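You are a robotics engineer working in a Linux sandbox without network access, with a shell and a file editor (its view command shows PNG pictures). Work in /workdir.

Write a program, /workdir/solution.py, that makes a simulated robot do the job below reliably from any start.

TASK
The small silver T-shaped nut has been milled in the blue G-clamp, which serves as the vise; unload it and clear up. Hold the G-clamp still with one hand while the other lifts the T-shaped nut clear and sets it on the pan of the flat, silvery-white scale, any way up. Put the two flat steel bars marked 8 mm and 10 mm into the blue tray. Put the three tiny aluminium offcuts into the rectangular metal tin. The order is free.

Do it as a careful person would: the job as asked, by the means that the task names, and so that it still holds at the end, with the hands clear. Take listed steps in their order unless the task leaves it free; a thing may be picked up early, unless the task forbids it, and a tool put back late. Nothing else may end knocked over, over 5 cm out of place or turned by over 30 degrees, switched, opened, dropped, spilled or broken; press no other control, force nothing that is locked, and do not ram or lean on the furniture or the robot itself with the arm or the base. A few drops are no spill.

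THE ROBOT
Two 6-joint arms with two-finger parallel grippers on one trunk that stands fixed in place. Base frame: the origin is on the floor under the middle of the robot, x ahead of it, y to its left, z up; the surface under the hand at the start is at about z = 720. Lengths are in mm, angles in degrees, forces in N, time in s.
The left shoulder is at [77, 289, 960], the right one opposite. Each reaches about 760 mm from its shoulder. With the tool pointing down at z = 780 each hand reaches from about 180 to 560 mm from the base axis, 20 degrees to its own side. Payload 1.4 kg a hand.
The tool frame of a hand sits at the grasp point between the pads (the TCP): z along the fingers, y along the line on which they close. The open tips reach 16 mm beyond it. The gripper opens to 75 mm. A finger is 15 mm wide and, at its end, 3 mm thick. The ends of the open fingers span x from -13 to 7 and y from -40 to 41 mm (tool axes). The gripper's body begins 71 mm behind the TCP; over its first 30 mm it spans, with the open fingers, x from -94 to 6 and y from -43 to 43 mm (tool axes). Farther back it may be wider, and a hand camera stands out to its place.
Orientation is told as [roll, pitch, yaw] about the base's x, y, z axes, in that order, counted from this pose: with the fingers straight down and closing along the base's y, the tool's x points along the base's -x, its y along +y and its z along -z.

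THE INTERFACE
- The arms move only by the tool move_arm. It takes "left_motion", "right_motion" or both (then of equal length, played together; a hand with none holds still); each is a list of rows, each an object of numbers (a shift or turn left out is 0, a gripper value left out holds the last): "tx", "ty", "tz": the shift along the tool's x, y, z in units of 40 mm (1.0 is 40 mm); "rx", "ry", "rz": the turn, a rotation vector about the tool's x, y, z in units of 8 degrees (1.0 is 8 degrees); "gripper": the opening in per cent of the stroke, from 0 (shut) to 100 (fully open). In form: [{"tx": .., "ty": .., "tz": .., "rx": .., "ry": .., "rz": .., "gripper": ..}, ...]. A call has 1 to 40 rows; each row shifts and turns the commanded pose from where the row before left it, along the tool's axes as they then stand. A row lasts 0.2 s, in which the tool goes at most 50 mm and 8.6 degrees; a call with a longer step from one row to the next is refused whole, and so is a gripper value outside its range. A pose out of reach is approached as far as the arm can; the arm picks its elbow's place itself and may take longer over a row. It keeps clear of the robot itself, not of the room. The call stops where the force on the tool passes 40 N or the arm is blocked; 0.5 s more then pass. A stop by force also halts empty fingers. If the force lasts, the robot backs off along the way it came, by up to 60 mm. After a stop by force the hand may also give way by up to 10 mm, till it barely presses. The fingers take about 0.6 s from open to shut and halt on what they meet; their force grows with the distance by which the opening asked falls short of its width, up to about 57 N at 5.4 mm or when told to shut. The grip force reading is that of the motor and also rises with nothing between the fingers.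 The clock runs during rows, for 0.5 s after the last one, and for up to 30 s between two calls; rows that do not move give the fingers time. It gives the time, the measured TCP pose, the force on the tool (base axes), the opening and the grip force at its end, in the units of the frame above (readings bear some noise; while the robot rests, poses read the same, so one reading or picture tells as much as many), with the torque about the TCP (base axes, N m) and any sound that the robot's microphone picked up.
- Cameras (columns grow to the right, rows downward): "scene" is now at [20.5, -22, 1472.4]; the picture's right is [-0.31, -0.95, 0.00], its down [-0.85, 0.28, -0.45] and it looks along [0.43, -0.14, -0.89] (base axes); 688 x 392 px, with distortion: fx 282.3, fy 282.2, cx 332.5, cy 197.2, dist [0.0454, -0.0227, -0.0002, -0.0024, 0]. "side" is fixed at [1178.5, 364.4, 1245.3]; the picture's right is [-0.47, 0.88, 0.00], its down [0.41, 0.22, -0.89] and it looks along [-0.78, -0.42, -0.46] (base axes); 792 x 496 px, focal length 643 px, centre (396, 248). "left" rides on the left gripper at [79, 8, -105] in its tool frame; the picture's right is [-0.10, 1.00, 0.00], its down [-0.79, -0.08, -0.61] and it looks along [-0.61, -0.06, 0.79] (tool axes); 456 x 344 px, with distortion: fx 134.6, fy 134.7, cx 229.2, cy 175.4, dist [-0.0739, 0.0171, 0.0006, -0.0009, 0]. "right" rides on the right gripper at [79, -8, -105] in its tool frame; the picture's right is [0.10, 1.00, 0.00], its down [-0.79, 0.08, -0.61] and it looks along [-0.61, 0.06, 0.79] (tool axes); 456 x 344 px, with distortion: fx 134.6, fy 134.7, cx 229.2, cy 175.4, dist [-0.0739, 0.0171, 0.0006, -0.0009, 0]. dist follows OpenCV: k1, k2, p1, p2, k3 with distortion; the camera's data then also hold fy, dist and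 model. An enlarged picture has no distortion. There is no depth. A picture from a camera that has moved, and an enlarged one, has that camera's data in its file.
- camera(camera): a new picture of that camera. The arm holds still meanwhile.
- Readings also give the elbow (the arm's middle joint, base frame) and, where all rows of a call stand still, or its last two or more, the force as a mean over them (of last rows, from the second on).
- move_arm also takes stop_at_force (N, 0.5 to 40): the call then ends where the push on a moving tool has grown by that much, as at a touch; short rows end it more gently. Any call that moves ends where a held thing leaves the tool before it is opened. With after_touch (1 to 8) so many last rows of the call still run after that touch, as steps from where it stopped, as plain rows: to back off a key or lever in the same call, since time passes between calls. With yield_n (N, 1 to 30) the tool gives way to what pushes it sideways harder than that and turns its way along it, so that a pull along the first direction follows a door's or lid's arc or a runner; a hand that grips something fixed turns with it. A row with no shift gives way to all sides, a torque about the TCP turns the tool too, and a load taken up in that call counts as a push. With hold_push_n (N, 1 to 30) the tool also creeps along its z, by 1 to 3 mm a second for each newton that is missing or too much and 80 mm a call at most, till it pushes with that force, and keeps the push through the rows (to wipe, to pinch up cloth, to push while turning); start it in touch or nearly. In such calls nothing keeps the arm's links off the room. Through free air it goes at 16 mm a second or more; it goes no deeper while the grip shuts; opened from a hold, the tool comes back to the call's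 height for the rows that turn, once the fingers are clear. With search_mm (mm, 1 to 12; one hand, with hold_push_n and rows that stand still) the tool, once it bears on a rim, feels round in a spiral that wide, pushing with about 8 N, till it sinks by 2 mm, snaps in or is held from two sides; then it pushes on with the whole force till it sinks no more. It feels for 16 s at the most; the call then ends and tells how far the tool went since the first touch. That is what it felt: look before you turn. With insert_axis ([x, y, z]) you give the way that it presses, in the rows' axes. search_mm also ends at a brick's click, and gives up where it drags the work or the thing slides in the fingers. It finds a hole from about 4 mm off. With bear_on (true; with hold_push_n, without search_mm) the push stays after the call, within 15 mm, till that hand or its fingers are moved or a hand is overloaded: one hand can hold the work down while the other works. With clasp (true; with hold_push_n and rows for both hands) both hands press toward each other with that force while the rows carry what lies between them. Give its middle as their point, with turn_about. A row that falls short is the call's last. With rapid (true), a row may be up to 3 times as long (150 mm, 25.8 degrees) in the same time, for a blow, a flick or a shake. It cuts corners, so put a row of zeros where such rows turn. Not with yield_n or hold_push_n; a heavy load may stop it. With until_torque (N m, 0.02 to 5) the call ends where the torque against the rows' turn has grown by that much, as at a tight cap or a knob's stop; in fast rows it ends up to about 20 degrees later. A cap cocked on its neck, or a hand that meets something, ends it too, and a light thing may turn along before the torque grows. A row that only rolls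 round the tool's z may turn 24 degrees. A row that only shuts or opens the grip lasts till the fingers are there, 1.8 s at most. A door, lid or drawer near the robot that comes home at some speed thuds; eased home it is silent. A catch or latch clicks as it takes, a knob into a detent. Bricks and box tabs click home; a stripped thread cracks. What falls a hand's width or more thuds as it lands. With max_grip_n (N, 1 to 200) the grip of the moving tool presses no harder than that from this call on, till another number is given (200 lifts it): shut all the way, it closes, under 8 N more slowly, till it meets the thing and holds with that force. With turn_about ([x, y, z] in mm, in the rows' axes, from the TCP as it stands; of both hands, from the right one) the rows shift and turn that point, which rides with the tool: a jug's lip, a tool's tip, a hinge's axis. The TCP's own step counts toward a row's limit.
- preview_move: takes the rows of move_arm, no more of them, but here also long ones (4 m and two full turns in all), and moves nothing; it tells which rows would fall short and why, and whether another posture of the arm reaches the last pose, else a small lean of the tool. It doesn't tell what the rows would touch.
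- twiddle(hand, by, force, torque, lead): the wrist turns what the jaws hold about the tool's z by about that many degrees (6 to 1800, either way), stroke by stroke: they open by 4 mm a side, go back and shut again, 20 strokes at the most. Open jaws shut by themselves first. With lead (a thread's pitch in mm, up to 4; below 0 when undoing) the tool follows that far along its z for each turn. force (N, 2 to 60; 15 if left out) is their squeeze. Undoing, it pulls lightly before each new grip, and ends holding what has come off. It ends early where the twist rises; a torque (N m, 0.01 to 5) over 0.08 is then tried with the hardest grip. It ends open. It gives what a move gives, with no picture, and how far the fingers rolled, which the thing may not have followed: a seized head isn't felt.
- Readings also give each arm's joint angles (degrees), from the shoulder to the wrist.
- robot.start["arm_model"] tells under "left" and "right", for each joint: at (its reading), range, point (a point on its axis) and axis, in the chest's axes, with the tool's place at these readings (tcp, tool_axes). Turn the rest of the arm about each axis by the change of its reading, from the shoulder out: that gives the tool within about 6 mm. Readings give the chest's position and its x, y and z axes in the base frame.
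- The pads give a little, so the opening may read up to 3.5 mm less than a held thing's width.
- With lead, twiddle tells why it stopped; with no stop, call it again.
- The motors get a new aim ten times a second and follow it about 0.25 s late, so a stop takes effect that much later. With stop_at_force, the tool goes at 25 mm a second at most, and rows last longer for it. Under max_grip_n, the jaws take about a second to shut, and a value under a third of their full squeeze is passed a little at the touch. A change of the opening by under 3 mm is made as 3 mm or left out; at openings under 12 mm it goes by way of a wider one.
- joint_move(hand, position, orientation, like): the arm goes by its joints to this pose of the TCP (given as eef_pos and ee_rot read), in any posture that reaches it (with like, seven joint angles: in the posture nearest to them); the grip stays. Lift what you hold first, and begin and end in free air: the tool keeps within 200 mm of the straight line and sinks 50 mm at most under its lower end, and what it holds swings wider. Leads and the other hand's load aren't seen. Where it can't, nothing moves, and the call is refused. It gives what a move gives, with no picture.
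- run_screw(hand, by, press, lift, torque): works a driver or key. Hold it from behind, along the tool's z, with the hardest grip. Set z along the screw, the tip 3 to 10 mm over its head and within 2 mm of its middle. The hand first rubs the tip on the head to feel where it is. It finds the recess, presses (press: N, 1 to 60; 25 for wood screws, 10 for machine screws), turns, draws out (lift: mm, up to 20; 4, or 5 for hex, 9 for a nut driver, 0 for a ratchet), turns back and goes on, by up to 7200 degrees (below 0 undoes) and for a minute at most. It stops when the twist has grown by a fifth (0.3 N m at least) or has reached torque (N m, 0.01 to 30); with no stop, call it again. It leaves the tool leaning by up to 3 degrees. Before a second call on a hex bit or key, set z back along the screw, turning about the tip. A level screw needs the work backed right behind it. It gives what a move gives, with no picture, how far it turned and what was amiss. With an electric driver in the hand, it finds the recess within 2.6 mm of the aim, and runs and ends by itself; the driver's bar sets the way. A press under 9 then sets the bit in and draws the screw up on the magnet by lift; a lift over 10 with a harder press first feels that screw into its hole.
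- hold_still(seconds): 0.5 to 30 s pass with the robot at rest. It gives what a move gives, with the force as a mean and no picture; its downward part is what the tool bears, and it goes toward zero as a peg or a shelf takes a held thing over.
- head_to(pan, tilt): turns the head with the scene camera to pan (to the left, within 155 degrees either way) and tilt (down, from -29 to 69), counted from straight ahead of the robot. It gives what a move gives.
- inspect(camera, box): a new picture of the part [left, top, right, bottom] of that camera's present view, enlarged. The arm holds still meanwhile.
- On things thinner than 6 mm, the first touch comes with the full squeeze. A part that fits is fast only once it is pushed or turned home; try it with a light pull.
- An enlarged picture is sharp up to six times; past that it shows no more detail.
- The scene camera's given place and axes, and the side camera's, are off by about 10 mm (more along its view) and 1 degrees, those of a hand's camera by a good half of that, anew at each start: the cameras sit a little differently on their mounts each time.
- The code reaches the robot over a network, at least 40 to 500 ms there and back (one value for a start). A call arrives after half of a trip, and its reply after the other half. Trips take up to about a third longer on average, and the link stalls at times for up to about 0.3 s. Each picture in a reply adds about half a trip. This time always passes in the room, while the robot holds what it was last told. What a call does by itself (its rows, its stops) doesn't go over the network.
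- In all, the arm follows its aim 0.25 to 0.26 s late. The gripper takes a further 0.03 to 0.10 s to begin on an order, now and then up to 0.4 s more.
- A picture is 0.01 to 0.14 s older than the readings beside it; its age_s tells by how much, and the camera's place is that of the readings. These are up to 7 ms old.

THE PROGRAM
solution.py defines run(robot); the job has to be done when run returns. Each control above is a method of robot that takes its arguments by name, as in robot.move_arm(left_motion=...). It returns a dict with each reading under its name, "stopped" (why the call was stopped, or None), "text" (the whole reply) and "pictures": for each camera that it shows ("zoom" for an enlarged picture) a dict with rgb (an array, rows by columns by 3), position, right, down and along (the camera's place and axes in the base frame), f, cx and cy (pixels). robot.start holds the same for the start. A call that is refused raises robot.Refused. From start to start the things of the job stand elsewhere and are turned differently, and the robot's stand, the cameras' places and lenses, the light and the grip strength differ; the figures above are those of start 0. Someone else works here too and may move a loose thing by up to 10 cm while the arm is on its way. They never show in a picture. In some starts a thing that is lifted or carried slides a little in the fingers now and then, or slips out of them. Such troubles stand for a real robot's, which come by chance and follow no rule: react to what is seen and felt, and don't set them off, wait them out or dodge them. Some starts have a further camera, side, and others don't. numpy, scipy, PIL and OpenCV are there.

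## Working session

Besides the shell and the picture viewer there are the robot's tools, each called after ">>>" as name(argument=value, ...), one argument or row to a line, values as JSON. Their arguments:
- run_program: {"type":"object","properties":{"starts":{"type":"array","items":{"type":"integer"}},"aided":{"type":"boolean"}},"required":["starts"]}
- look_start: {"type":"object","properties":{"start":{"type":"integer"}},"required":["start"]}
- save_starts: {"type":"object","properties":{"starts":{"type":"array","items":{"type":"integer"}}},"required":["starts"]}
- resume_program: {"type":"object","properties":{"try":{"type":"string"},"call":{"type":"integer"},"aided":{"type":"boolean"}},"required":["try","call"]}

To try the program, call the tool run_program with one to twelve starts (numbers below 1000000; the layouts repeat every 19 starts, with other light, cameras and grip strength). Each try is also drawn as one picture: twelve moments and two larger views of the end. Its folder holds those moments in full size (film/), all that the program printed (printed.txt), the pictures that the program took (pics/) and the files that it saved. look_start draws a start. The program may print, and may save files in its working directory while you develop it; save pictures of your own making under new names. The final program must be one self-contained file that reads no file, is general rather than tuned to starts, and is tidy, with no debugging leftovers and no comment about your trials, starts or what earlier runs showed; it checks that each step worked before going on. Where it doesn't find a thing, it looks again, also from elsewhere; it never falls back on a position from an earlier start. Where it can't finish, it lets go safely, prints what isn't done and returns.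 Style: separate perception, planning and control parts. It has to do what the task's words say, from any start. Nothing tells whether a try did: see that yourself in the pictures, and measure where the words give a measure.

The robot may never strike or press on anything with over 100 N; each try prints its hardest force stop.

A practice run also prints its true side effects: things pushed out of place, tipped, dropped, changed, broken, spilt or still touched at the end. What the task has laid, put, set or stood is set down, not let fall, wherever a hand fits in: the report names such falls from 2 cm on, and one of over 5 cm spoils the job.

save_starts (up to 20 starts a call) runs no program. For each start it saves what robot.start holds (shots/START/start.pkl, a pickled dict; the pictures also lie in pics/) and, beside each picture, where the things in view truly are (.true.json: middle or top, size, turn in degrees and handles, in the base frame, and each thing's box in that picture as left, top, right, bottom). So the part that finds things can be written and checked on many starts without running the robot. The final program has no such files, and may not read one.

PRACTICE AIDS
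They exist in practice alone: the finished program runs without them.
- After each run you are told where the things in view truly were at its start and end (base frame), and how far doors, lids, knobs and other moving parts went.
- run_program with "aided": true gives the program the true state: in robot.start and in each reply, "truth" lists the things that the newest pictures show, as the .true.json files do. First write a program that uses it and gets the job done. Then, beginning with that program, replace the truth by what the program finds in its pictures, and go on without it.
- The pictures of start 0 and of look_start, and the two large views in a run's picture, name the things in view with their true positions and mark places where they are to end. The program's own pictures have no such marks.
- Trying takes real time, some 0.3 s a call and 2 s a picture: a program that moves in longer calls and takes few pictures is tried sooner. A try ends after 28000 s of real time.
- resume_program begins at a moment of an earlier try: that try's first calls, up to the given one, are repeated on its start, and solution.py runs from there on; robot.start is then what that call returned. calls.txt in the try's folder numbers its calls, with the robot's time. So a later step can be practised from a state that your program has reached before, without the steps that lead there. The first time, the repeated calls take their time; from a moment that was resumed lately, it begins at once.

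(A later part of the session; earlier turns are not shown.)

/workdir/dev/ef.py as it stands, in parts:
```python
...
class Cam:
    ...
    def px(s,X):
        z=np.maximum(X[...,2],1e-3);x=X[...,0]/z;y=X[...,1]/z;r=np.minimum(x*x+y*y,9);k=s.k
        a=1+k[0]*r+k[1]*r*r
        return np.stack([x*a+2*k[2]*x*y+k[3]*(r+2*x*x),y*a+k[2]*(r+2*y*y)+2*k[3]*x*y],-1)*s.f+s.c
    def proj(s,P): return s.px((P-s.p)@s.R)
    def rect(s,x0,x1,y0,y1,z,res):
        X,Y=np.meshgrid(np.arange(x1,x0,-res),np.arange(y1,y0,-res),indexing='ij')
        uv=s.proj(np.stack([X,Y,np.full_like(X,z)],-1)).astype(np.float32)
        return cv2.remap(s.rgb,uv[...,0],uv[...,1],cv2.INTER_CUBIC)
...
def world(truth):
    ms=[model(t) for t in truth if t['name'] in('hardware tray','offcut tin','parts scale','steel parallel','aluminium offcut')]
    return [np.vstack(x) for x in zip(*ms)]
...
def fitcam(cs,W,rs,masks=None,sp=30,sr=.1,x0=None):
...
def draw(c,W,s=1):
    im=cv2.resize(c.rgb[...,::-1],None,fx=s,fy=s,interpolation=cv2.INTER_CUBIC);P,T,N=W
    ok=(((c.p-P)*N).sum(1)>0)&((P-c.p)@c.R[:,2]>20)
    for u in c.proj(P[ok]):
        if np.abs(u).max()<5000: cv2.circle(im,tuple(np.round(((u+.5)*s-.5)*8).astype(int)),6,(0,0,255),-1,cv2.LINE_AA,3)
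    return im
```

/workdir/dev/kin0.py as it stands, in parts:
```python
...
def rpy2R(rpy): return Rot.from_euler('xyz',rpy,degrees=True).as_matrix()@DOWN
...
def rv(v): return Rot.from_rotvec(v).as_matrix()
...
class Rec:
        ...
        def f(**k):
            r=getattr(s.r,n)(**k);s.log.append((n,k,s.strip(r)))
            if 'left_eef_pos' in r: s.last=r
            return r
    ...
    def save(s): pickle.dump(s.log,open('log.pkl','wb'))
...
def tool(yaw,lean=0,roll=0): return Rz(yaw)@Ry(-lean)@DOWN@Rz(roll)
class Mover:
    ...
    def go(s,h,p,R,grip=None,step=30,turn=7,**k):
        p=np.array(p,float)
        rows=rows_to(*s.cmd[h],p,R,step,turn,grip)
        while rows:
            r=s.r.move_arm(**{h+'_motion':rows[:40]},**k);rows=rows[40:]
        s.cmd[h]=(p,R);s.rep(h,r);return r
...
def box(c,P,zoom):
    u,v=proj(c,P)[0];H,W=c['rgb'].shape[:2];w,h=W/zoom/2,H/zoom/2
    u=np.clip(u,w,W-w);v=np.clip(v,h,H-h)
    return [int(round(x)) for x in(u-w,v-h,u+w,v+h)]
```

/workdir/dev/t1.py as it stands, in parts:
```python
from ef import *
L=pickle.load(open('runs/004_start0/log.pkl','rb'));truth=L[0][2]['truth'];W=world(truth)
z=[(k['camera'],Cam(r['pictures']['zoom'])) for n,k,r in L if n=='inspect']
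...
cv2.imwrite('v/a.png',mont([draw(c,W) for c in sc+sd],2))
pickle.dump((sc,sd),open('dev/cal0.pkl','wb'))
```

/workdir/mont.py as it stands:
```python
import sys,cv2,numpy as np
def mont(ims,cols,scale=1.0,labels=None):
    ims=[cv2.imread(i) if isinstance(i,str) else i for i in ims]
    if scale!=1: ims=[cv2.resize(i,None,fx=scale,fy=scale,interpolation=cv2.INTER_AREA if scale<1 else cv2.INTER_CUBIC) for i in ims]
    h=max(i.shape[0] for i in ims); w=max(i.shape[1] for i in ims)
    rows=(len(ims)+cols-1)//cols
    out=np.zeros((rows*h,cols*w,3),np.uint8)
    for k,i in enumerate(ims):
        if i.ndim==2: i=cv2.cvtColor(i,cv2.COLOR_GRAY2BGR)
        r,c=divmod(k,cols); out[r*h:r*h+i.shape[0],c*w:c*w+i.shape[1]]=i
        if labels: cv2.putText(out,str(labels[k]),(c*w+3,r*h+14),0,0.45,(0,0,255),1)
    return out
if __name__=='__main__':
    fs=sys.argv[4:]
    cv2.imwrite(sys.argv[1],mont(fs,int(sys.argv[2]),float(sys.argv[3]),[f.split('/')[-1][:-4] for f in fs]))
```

View /workdir/v/a.png

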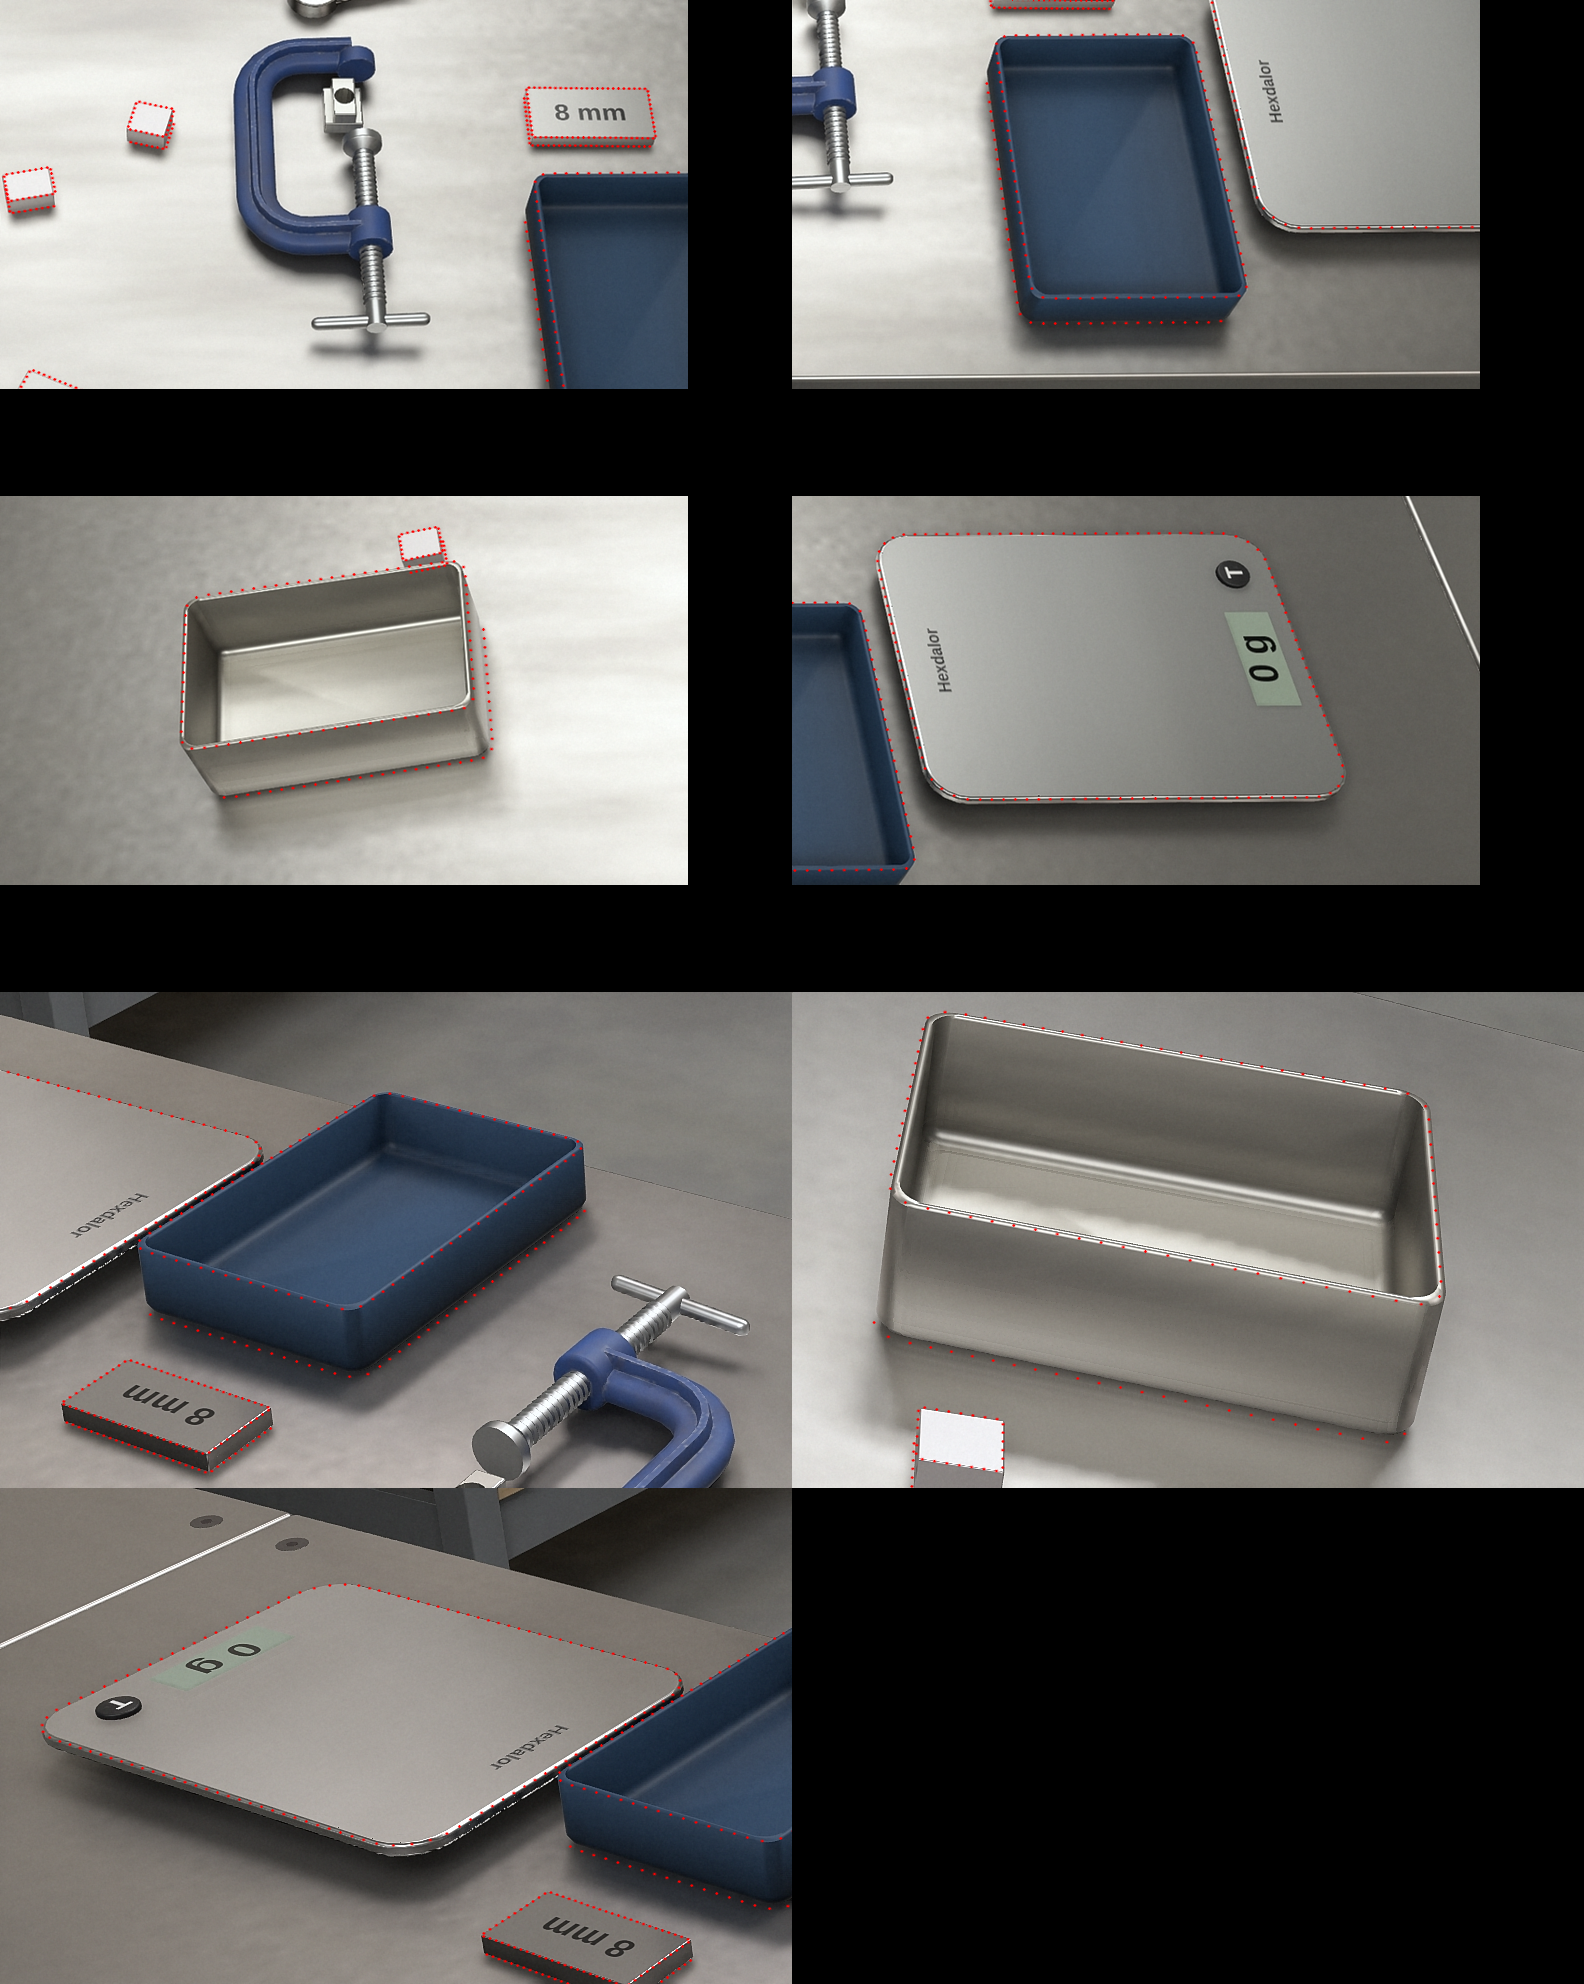

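```bash
cd /workdir; cat > dev/t2.py <<'E'
from ef import *
import itertools
def coarse(cs,W,masks,tcp,rng=8,st=1.0):
    P,T,N=W;best=[];maps=[]
    g=np.arange(-rng,rng+.01,st);rots=np.radians(np.array(list(itertools.product(g,g,g))));Rs=Rot.from_rotvec(rots).as_matrix()
    tot=0
    for c,mask in zip(cs,masks):
        gx=cv2.Sobel(c.g,cv2.CV_32F,1,0)/8;gy=cv2.Sobel(c.g,cv2.CV_32F,0,1)/8
        ch=[]
        for a in np.arange(8)*np.pi/8:
            m=np.linalg.norm(gx*np.cos(a)+gy*np.sin(a),axis=2);m2=np.linalg.norm(-gx*np.sin(a)+gy*np.cos(a),axis=2)
            e=np.maximum(m-m2,0)/(m+.25);e[mask]=0.05
            ch.append(cv2.GaussianBlur(e,(0,0),c.f[0]*np.radians(st)*.5))
        ch=np.array(ch)
        uv=c.proj(P);H,Wd=mask.shape
        ok=(((c.p-P)*N).sum(1)>0)&((P-c.p)@c.R[:,2]>20)&(uv[:,0]>-30)&(uv[:,0]<Wd+30)&(uv[:,1]>-30)&(uv[:,1]<H+30)
        p=P[ok];d=c.proj(p+T[ok]*.5)-uv[ok];wt=np.minimum(np.linalg.norm(d,axis=1),1)
        b=np.round((np.arctan2(d[:,1],d[:,0])+np.pi/2)/np.pi*8).astype(int)%8
        X=(np.einsum('nj,kji->kni',p-tcp,Rs)+tcp-c.p)@c.R
        u=np.round(c.px(X)).astype(int);ins=(u[...,0]>=0)&(u[...,0]<Wd)&(u[...,1]>=0)&(u[...,1]<H)
        tot=tot+(np.where(ins,ch[b[None],u[...,1].clip(0,H-1),u[...,0].clip(0,Wd-1)],.05)*wt).sum(1)
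    k=tot.argmax();p=cs[0].p
    return np.r_[tcp+Rs[k]@(p-tcp)-p,rots[k]]
def analyse(run,hand,show=None):
    L=pickle.load(open(run+'/log.pkl','rb'));truth=L[0][2]['truth'];W=world(truth)
    ims=[];out=[]
    for i,(n,k,r) in enumerate(L):
        if 'left_eef_pos' in r: last=r
        if n=='camera' and k['camera']==hand:
            cs=[Cam(r['pictures'][hand]),Cam(L[i+1][2]['pictures']['zoom'])]
            masks=[]
            for c in cs:
                m=c.rgb.max(2)<0.38*np.percentile(c.rgb.max(2),70);m&=(c.rgb[...,2].astype(int)-c.rgb[...,0]<20)
                m=cv2.morphologyEx(m.astype(np.uint8),cv2.MORPH_OPEN,np.ones((5,5)));masks.append(cv2.dilate(m,np.ones((9,9)))>0)
            tcp=np.array(last[hand+'_eef_pos']);p0=cs[0].p.copy();R0=rpy2R(last[hand+'_ee_rot'])
            x0=coarse(cs,W,masks,tcp)
            x,a,b=fitcam(cs,W,[8,6,5,4,3,2,2],masks,sp=15,x0=x0)
            dt=p0+x[:3]+rv(x[3:])@(tcp-p0)-tcp
            q=np.array(last[hand+'_joint angles'])[[0,1,3,4,5,6]]
            print(q,'dtcp',dt.round(1),'rot',np.degrees(x[3:]).round(1),'tool',(R0.T@np.degrees(x[3:])).round(1),a,b)
            out.append((last,x,dt,a,b));ims.append(draw(cs[1],W))
    if show: cv2.imwrite(show,mont(ims,4))
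    return out
if __name__=='__main__': analyse('runs/004_start0','left','v/a.png')
E
python3 dev/t2.py
```

```text
[24.2 20.3 87.  72.4 89.8 24.6] dtcp [ 8.3 10.8 -1.4] rot [1.1 1.6 1.9] tool [-1.1  1.6 -1.9] 684 870
[21.7 45.4 63.1 70.8 90.  -2.9] dtcp [3.8 4.1 1.1] rot [1.2 0.8 1.8] tool [-0.8  1.2 -1.8] 657 835
[ 24.6  43.9  67.9  69.   89.9 -39.7] dtcp [ 1.8  0.4 -1.4] rot [1.9 1.2 2.1] tool [ 0.3  2.2 -2.1] 347 521
[17.2 43.3 68.7 68.5 89.9 41.8] dtcp [ 3.2  7.2 -2.4] rot [1.5 1.2 1.9] tool [-1.9  0.5 -1.9] 410 541
[ 20.5  19.5 107.9  23.5  88.1  -3.4] dtcp [ 4.3  7.5 -1.9] rot [0.4 2.2 1.8] tool [-0.4  2.2 -1.8] 833 995
[27.  51.  69.1 29.1 90.8  1.7] dtcp [ 7.   8.8 -4.1] rot [0.7 2.5 1.6] tool [-0.4  2.6 -1.6] 437 533
[42.  60.9 50.2 39.3 98.1 14.8] dtcp [ 9.8 11.7 -6.4] rot [1.5 2.  1.5] tool [-1.2  2.4 -1. ] 435 518
[34.5 57.3 62.1 61.2 90.4  4.5] dtcp [ 7.2  8.1 -2. ] rot [1.8 1.3 1.7] tool [-0.9  2.1 -1.7] 414 568
[ 40.1  48.6  78.3  54.   90.  -74.1] dtcp [-0.3 -2.3 -1.8] rot [9.3 0.7 3.7] tool [ 4.5  8.2 -3.8] 281 427
[45.2 34.8 97.2 48.7 89.9  5.3] dtcp [ 9.6  6.9 -8.4] rot [ 2.5 -0.6  2.4] tool [-2.2  1.1 -2.4] 194 276
[10.9 46.6 79.4 18.8 90.8  0.4] dtcp [-3.2 -0.4  0.8] rot [ 0.3 -3.4  1.3] tool [-1.5 -3.3 -0.5] 175 219
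[24.1 21.5 86.2 72.7 90.5 24.1] dtcp [ 7.8 10.6 -2.1] rot [1.2 1.4 1.9] tool [-1.2  1.4 -1.9] 640 850
```

View /workdir/v/a.png

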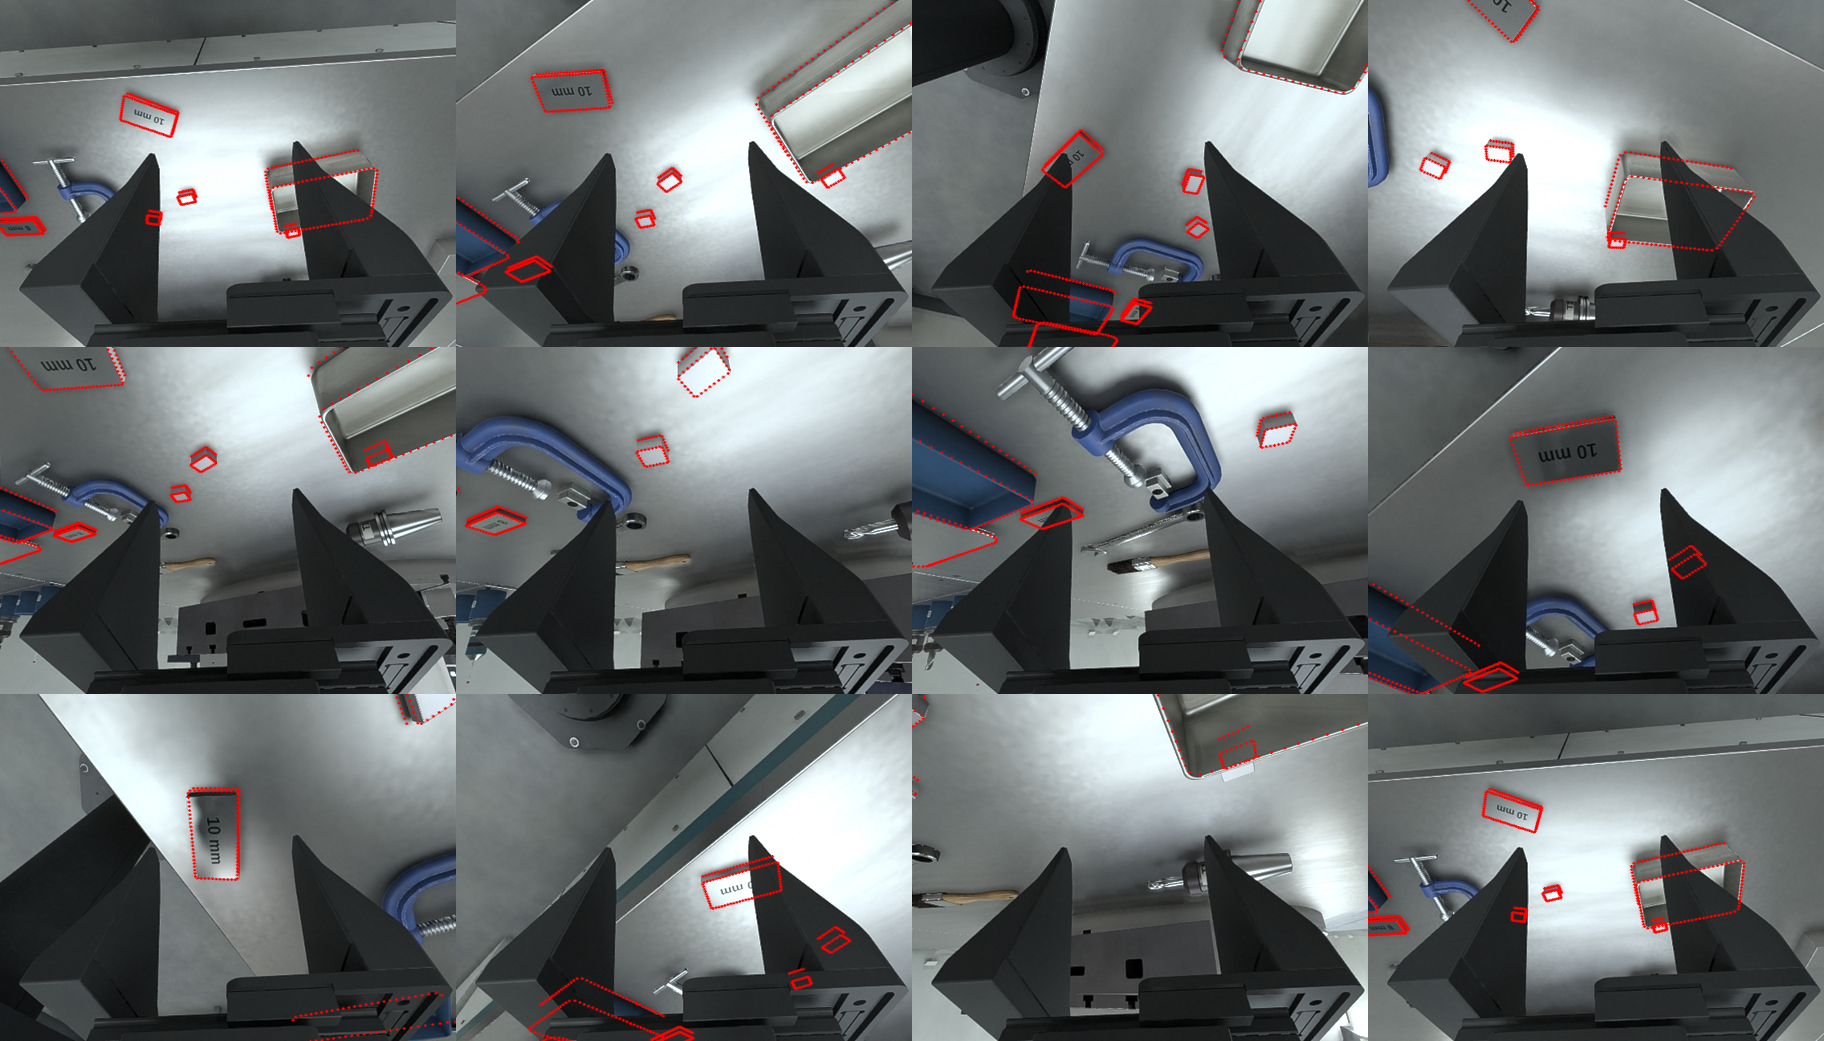

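```bash
cd /workdir; cat > dev/t3.py <<'E'
from ef import *
sc,sd=pickle.load(open('dev/cal0.pkl','rb'))
def grid(im,x0,x1,y0,y1,res,ox,oy,st=10):
    im=np.ascontiguousarray(im[...,::-1]);ov=im.copy()
    for x in np.arange(np.ceil((x0-ox)/st)*st,x1-ox,st):
        r=int(round((x1-ox-x)/res));cv2.line(ov,(0,r),(im.shape[1],r),(0,0,255),1);cv2.putText(im,'%d'%x,(0,r),0,.4,(0,255,255))
    for y in np.arange(np.ceil((y0-oy)/st)*st,y1-oy,st):
        c=int(round((y1-oy-y)/res));cv2.line(ov,(c,0),(c,im.shape[0]),(0,0,255),1);cv2.putText(im,'%d'%y,(c-8,10),0,.4,(0,255,255))
    return cv2.addWeighted(im,.75,ov,.25,0)
if __name__=='__main__':
    L=pickle.load(open('runs/004_start0/log.pkl','rb'))
    import json
    d=json.load(open('runs/003_start0/pics/001_zoom.json'));d['rgb']=cv2.imread('runs/003_start0/pics/001_zoom.png')[...,::-1].copy()
    c=Cam(d);c.p=sd[0].p;c.R=sd[0].R
    B=(440,660,-140,-20)
    ims=[grid(k.rect(*B,z,.2),*B,.2,550,-82) for k,z in((sc[0],731),(c,731),(sc[0],738))]
    cv2.imwrite('v/a.png',mont(ims,3))
E
python3 dev/t3.py
cat > solution.py <<'E'
import sys; sys.path.insert(0,'/workdir/dev')
from kin0 import *
def run(robot):
    r=Rec(robot);m=Mover(r);m.rep=lambda *a:0
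    try:
        s=robot.start['pictures']['side']
        m.go('right',[250,-450,1000],tool(-45))
        p=np.array([520,250,830.])
        d=s['position']-(p+[0,0,40]);yaw=np.degrees(np.arctan2(d[1],d[0]));lean=np.degrees(np.arcsin(d[2]/np.linalg.norm(d)))
        m.go('left',p+[-50,0,70],tool(yaw,lean))
        for roll,g in((0,100),(0,0),(90,0),(-90,0)):
            m.go('left',p,tool(yaw,lean,roll),grip=g)
            r.hold_still(seconds=1)
            r.inspect(camera='side',box=box(s,p+[-20,0,90],1.5))
            r.inspect(camera='side',box=box(s,p+[0,0,30],4))
            r.inspect(camera='left',box=[172,110,286,196])
        m.go('left',p+[-50,0,70],tool(yaw,lean),grip=100)
        m.go('left',[250,450,1000],tool(45))
        m.go('right',[400,-200,950],tool(20))
        for p,R in(([560,-100,850],tool(10,20)),([580,-95,790],tool(0,25)),([540,-140,800],tool(50,20))):
            m.go('right',p,R);r.hold_still(seconds=1)
            c=r.camera(camera='right')['pictures']['right']
            r.inspect(camera='right',box=box(c,[570,-82,730],2.5))
            r.inspect(camera='right',box=box(c,[602,-95,730],6))
    finally: r.save()
E
```

```text
(no output)
```

View /workdir/v/a.png

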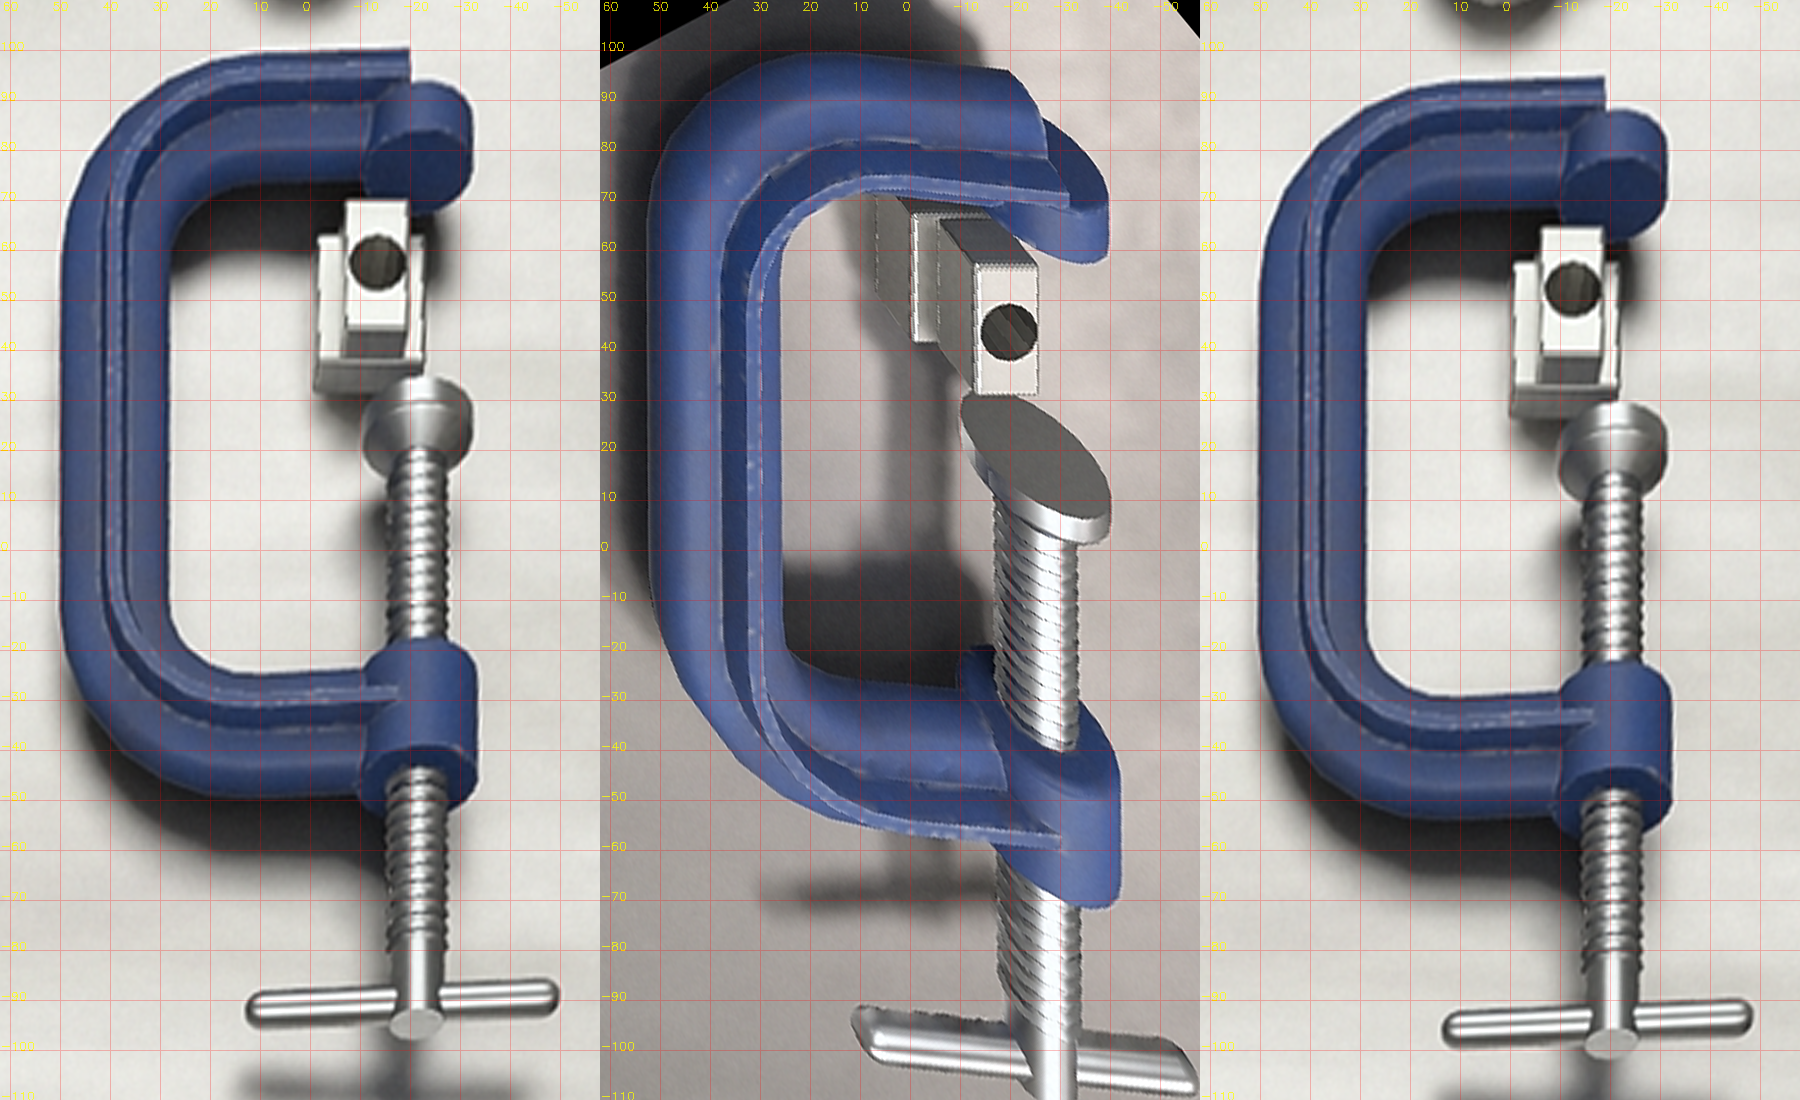

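>>> run_program(
  starts=[0],
  aided=true,
)

```text
start 0: the program ran to its end; ended at 60 s after 40 calls; force stops 0; side effects: none; picture: runs/005_start0/film.png
truly, at the start (base frame, mm): g clamp middle [550.0, -82.0, 733.0], turned 0.0 degrees; t-slot nut middle [602.0, -95.0, 729.0], turned -90.0 degrees; parts scale pan top [510.0, -414.0, 738.0], turned 0.0 degrees; steel parallel middle [402.0, 53.0, 725.0], turned -115.0 degrees; hardware tray middle [460.0, -247.0, 735.0], turned 0.0 degrees; steel parallel middle [597.0, -236.0, 724.0], turned -91.0 degrees; aluminium offcut middle [643.0, 269.0, 726.0], turned -75.0 degrees; offcut tin middle [539.0, 296.0, 745.0], turned 100.0 degrees; aluminium offcut middle [547.0, 82.0, 726.0], turned -79.0 degrees; aluminium offcut middle [591.0, 15.0, 726.0], turned 165.0 degrees; parts scale middle [510.0, -432.0, 729.0], turned 0.0 degrees; spanner middle [710.0, -182.0, 725.0], turned -78.0 degrees; parts scale tare button middle [565.0, -518.0, 739.0], slid to -0.0 (shut 0.0, open 2.0)
truly, at the end (base frame, mm): g clamp middle [550.0, -82.0, 733.0], turned 0.0 degrees; t-slot nut middle [602.0, -95.0, 729.0], turned -90.0 degrees; parts scale pan top [510.0, -414.0, 738.0], turned 0.0 degrees; steel parallel middle [402.0, 53.0, 725.0], turned -115.0 degrees; hardware tray middle [460.0, -247.0, 735.0], turned 0.0 degrees; steel parallel middle [597.0, -236.0, 724.0], turned -91.0 degrees; aluminium offcut middle [643.0, 269.0, 726.0], turned -75.0 degrees; offcut tin middle [539.0, 296.0, 745.0], turned 100.0 degrees; aluminium offcut middle [547.0, 82.0, 726.0], turned -79.0 degrees; aluminium offcut middle [591.0, 15.0, 726.0], turned 165.0 degrees; spanner middle [710.0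, -182.0, 725.0], turned -78.0 degrees; parts scale middle [510.0, -432.0, 729.0], turned 0.0 degrees; chip brush middle [850.0, -202.0, 728.0], turned -98.0 degrees; parts scale tare button middle [565.0, -518.0, 739.0], slid to -0.0 (shut 0.0, open 2.0)
truly, parts that move: parts scale tare button slides from 0 (shut) to 2 (open) mm: -0 at the start, -0 to -0 on the way, -0 at the end
```

```bash
cd /workdir; cat > dev/t4.py <<'E'
from ef import *
from t3 import grid
sc,sd=pickle.load(open('dev/cal0.pkl','rb'))
L=pickle.load(open('runs/005_start0/log.pkl','rb'))
ims=[];k=0
for i,(n,kw,r) in enumerate(L):
    if 'left_eef_pos' in r: last=r
    if n=='hold_still' and k<4:
        p=np.array(last['left_eef_pos']);R=rpy2R(last['left_ee_rot'])
        c=Cam(L[i+1][2]['pictures']['zoom']);c.p=sd[0].p;c.R=sd[0].R
        c2=Cam(L[i+2][2]['pictures']['zoom']);c2.p=sd[0].p;c2.R=sd[0].R
        # correct by the estimated error
        p=p+[4,5,-1];R=rv(np.radians([.7,1.8,1.8]))@R
        res=.4
        if k<2:
            B=(-40,230,-100,100);A,Bb=np.meshgrid(np.arange(B[1],B[0],-res),np.arange(B[3],B[2],-res),indexing='ij')
            P=p+A[...,None]*-R[:,2]+Bb[...,None]*R[:,1]+R[:,0]*np.clip(-A*.6,-44,0)[...,None]
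        else:
            B=(-40,230,-150,130);A,Bb=np.meshgrid(np.arange(B[1],B[0],-res),np.arange(B[3],B[2],-res),indexing='ij')
            P=p+A[...,None]*-R[:,2]+Bb[...,None]*R[:,0]
        uv=c.proj(P).astype(np.float32);im=cv2.remap(c.rgb,uv[...,0],uv[...,1],cv2.INTER_CUBIC)
        uv=c2.proj(P).astype(np.float32);im2=cv2.remap(c2.rgb,uv[...,0],uv[...,1],cv2.INTER_CUBIC)
        ok=(uv[...,0]>2)&(uv[...,0]<790)&(uv[...,1]>2)&(uv[...,1]<494);im[ok]=im2[ok]
        im=(255*(im/255)**.6).astype(np.uint8)
        ims.append(grid(im,*B,res,0,0,20));k+=1
cv2.imwrite('v/a.png',mont(ims,2))
z=[r['pictures']['zoom']['rgb'][...,::-1] for n,kw,r in L if n=='inspect' and kw['camera']!='side']
cv2.imwrite('v/b.png',mont(z[:2]+z[4:],4))
E
python3 dev/t4.py
```

```text
(no output)
```

View /workdir/v/a.png

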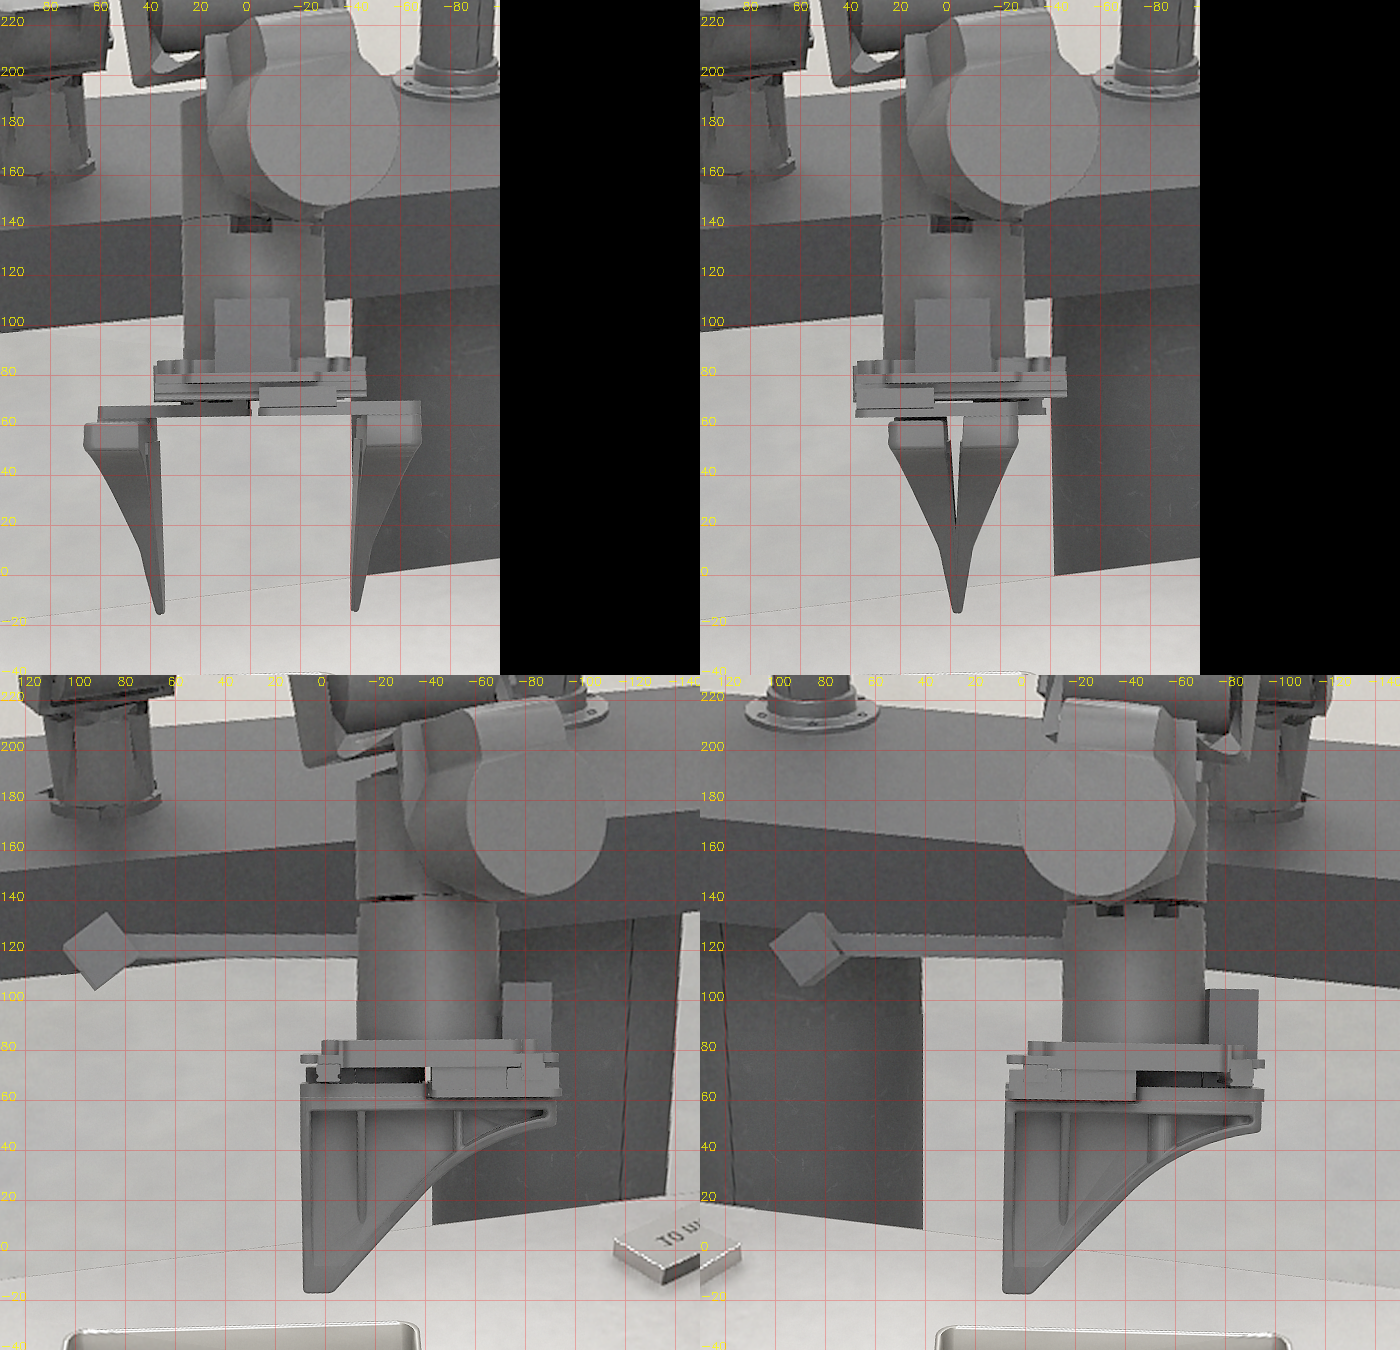

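View /workdir/v/b.png

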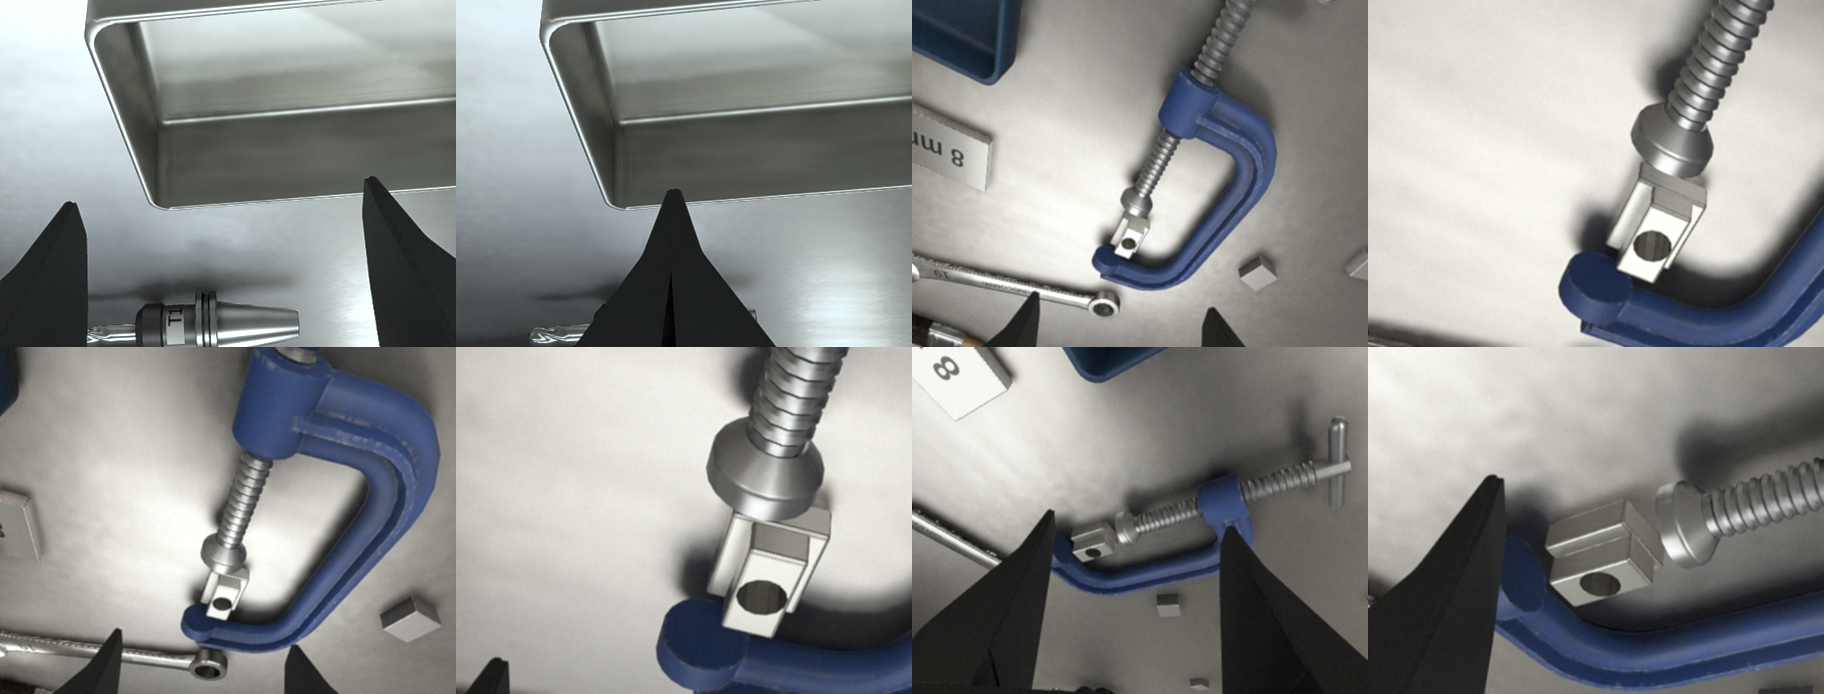

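```bash
cd /workdir; cat > dev/k1.py <<'E'
from kin0 import *
# canonical joints: azimuth, shoulder, elbow, pitch, side, roll (radians), left-hand sign convention removed
def canon(h,q):
    q=np.array(q,float)[...,[0,1,3,4,5,6]];s=-1 if h=='left' else 1
    return np.radians((q-[0,0,0,0,90,0])*[s,1,1,1,-s,s])
def frames(h,q):
    p=np.array([60,300. if h=='left' else -300.,960]);R=np.eye(3);out=[]
    for j,(off,ax) in enumerate([([0,0,0],[0,0,1]),([20,0,0],[0,1,0]),([0,0,264],[0,1,0]),([-60,0,245],[0,1,0]),([0,0,74],[-1,0,0]),([0,0,0],[0,0,1])]):
        p=p+R@off;a=R@np.array(ax,float);R=R@rv(np.array(ax)*q[j]);out.append((p,a,R))
    return p+R@[44,0,166.3],R,out
def FK(h,q): return frames(h,q)[:2]
def IK(h,p,R):
    W=p-R@[44,0,166.3]-[60,300. if h=='left' else -300.,960]
    az=np.arctan2(W[1],W[0]);M=rv([0,0,-az])@R
    side=np.arcsin(M[1,2]);pit=np.arctan2(M[0,2],M[2,2]);roll=np.arctan2(M[1,0],M[1,1])
    r=np.hypot(W[0],W[1])-20-74*np.sin(pit);z=W[2]-74*np.cos(pit)
    d2=r*r+z*z;l2=np.hypot(60,245);c=(d2-264**2-l2**2)/(2*264*l2)
    if abs(c)>1: return None
    e=np.arccos(c);sh=np.arctan2(r,z)-np.arctan2(l2*np.sin(e),264+l2*np.cos(e));el=e+np.arctan2(60,245)
    return np.array([az,sh,el,(pit-sh-el+np.pi)%(2*np.pi)-np.pi,side,roll])
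if __name__=='__main__':
    np.set_printoptions(precision=2,suppress=True)
    for run in('004','005'):
      L=pickle.load(open(f'runs/{run}_start0/log.pkl','rb'))
      for n,k,r in L[::5]:
        if 'left_eef_pos' in r:
            for h in('left','right'):
                q=canon(h,r[h+'_joint angles']);p,R=FK(h,q)
                print(h,p-r[h+'_eef_pos'],np.degrees(Rot.from_matrix(R.T@rpy2R(r[h+'_ee_rot'])).as_rotvec()),np.degrees(IK(h,p,R)-q).round(3).any())
E
cd dev; python3 - <<'E'
import os;os.chdir('..');import sys;sys.path.insert(0,'dev');exec(open('dev/k1.py').read().replace("if __name__=='__main__'","if 1"))
E
```

```text
left [-0.03 -0.13  0.21] [-0.04 -0.02 -0.  ] False
right [-0.04  0.26 -0.17] [-0.07 -0.04 -0.  ] False
left [ 0.1  -0.08  0.14] [ 0. -0. -0.] False
right [ 0.02 -0.38  0.06] [-0. -0.  0.] False
left [-0.13  0.34 -0.07] [ 0.03  0.04 -0.  ] False
right [-0.13 -0.08 -0.14] [-0.  0.  0.] False
left [-0.27 -0.26 -0.02] [-0.07 -0.   -0.  ] False
right [-0.13  0.02 -0.14] [-0.  0.  0.] False
left [-0.02  0.29  0.25] [0.01 0.05 0.1 ] False
right [-0.03 -0.27  0.22] [-0.   0.1 -0. ] False
left [-0.06 -0.15  0.03] [-0.04  0.06 -0.1 ] False
right [ 0.07 -0.17  0.12] [-0.   0.1 -0. ] False
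left [-0.28 -0.06 -0.06] [ 0.   -0.04  0.  ] False
right [ 0.07 -0.17  0.12] [-0.   0.1 -0. ] False
left [-0.01 -0.49 -0.19] [-0.02  0.01 -0.02] False
right [ 0.17 -0.14 -0.29] [-0.  0.  0.] False
left [-0.3  -0.56  0.29] [-0.12  0.09 -0.01] False
right [-0.18 -0.04 -0.29] [-0.  -0.  -0.1] False
left [ 0.17 -0.16  0.42] [0.04 0.03 0.  ] False
right [ 0.17 -0.04 -0.39] [-0.  0.  0.] False
left [0.17 0.15 0.06] [ 0.03 -0.02 -0.  ] False
right [-0.18 -0.01  0.04] [-0.  -0.  -0.1] False
left [ 0.01 -0.38 -0.3 ] [-0.03 -0.01  0.  ] False
right [0.02 0.09 0.04] [-0.  -0.  -0.1] False
left [-0.24  0.24 -0.51] [-0.03  0.    0.07] False
right [0.02 0.09 0.04] [-0.  -0.  -0.1] False
left [ 0.34  0.01 -0.13] [ 0.02  0.04 -0.  ] False
right [0.02 0.09 0.04] [-0.  -0.  -0.1] False
left [-0.03 -0.13  0.21] [-0.04 -0.02 -0.  ] False
right [-0.04  0.26 -0.17] [-0.07 -0.04 -0.  ] False
left [ 0.25 -0.1   0.22] [0.06 0.01 0.  ] False
right [-0.17  0.41  0.54] [0.07 0.01 0.  ] False
```

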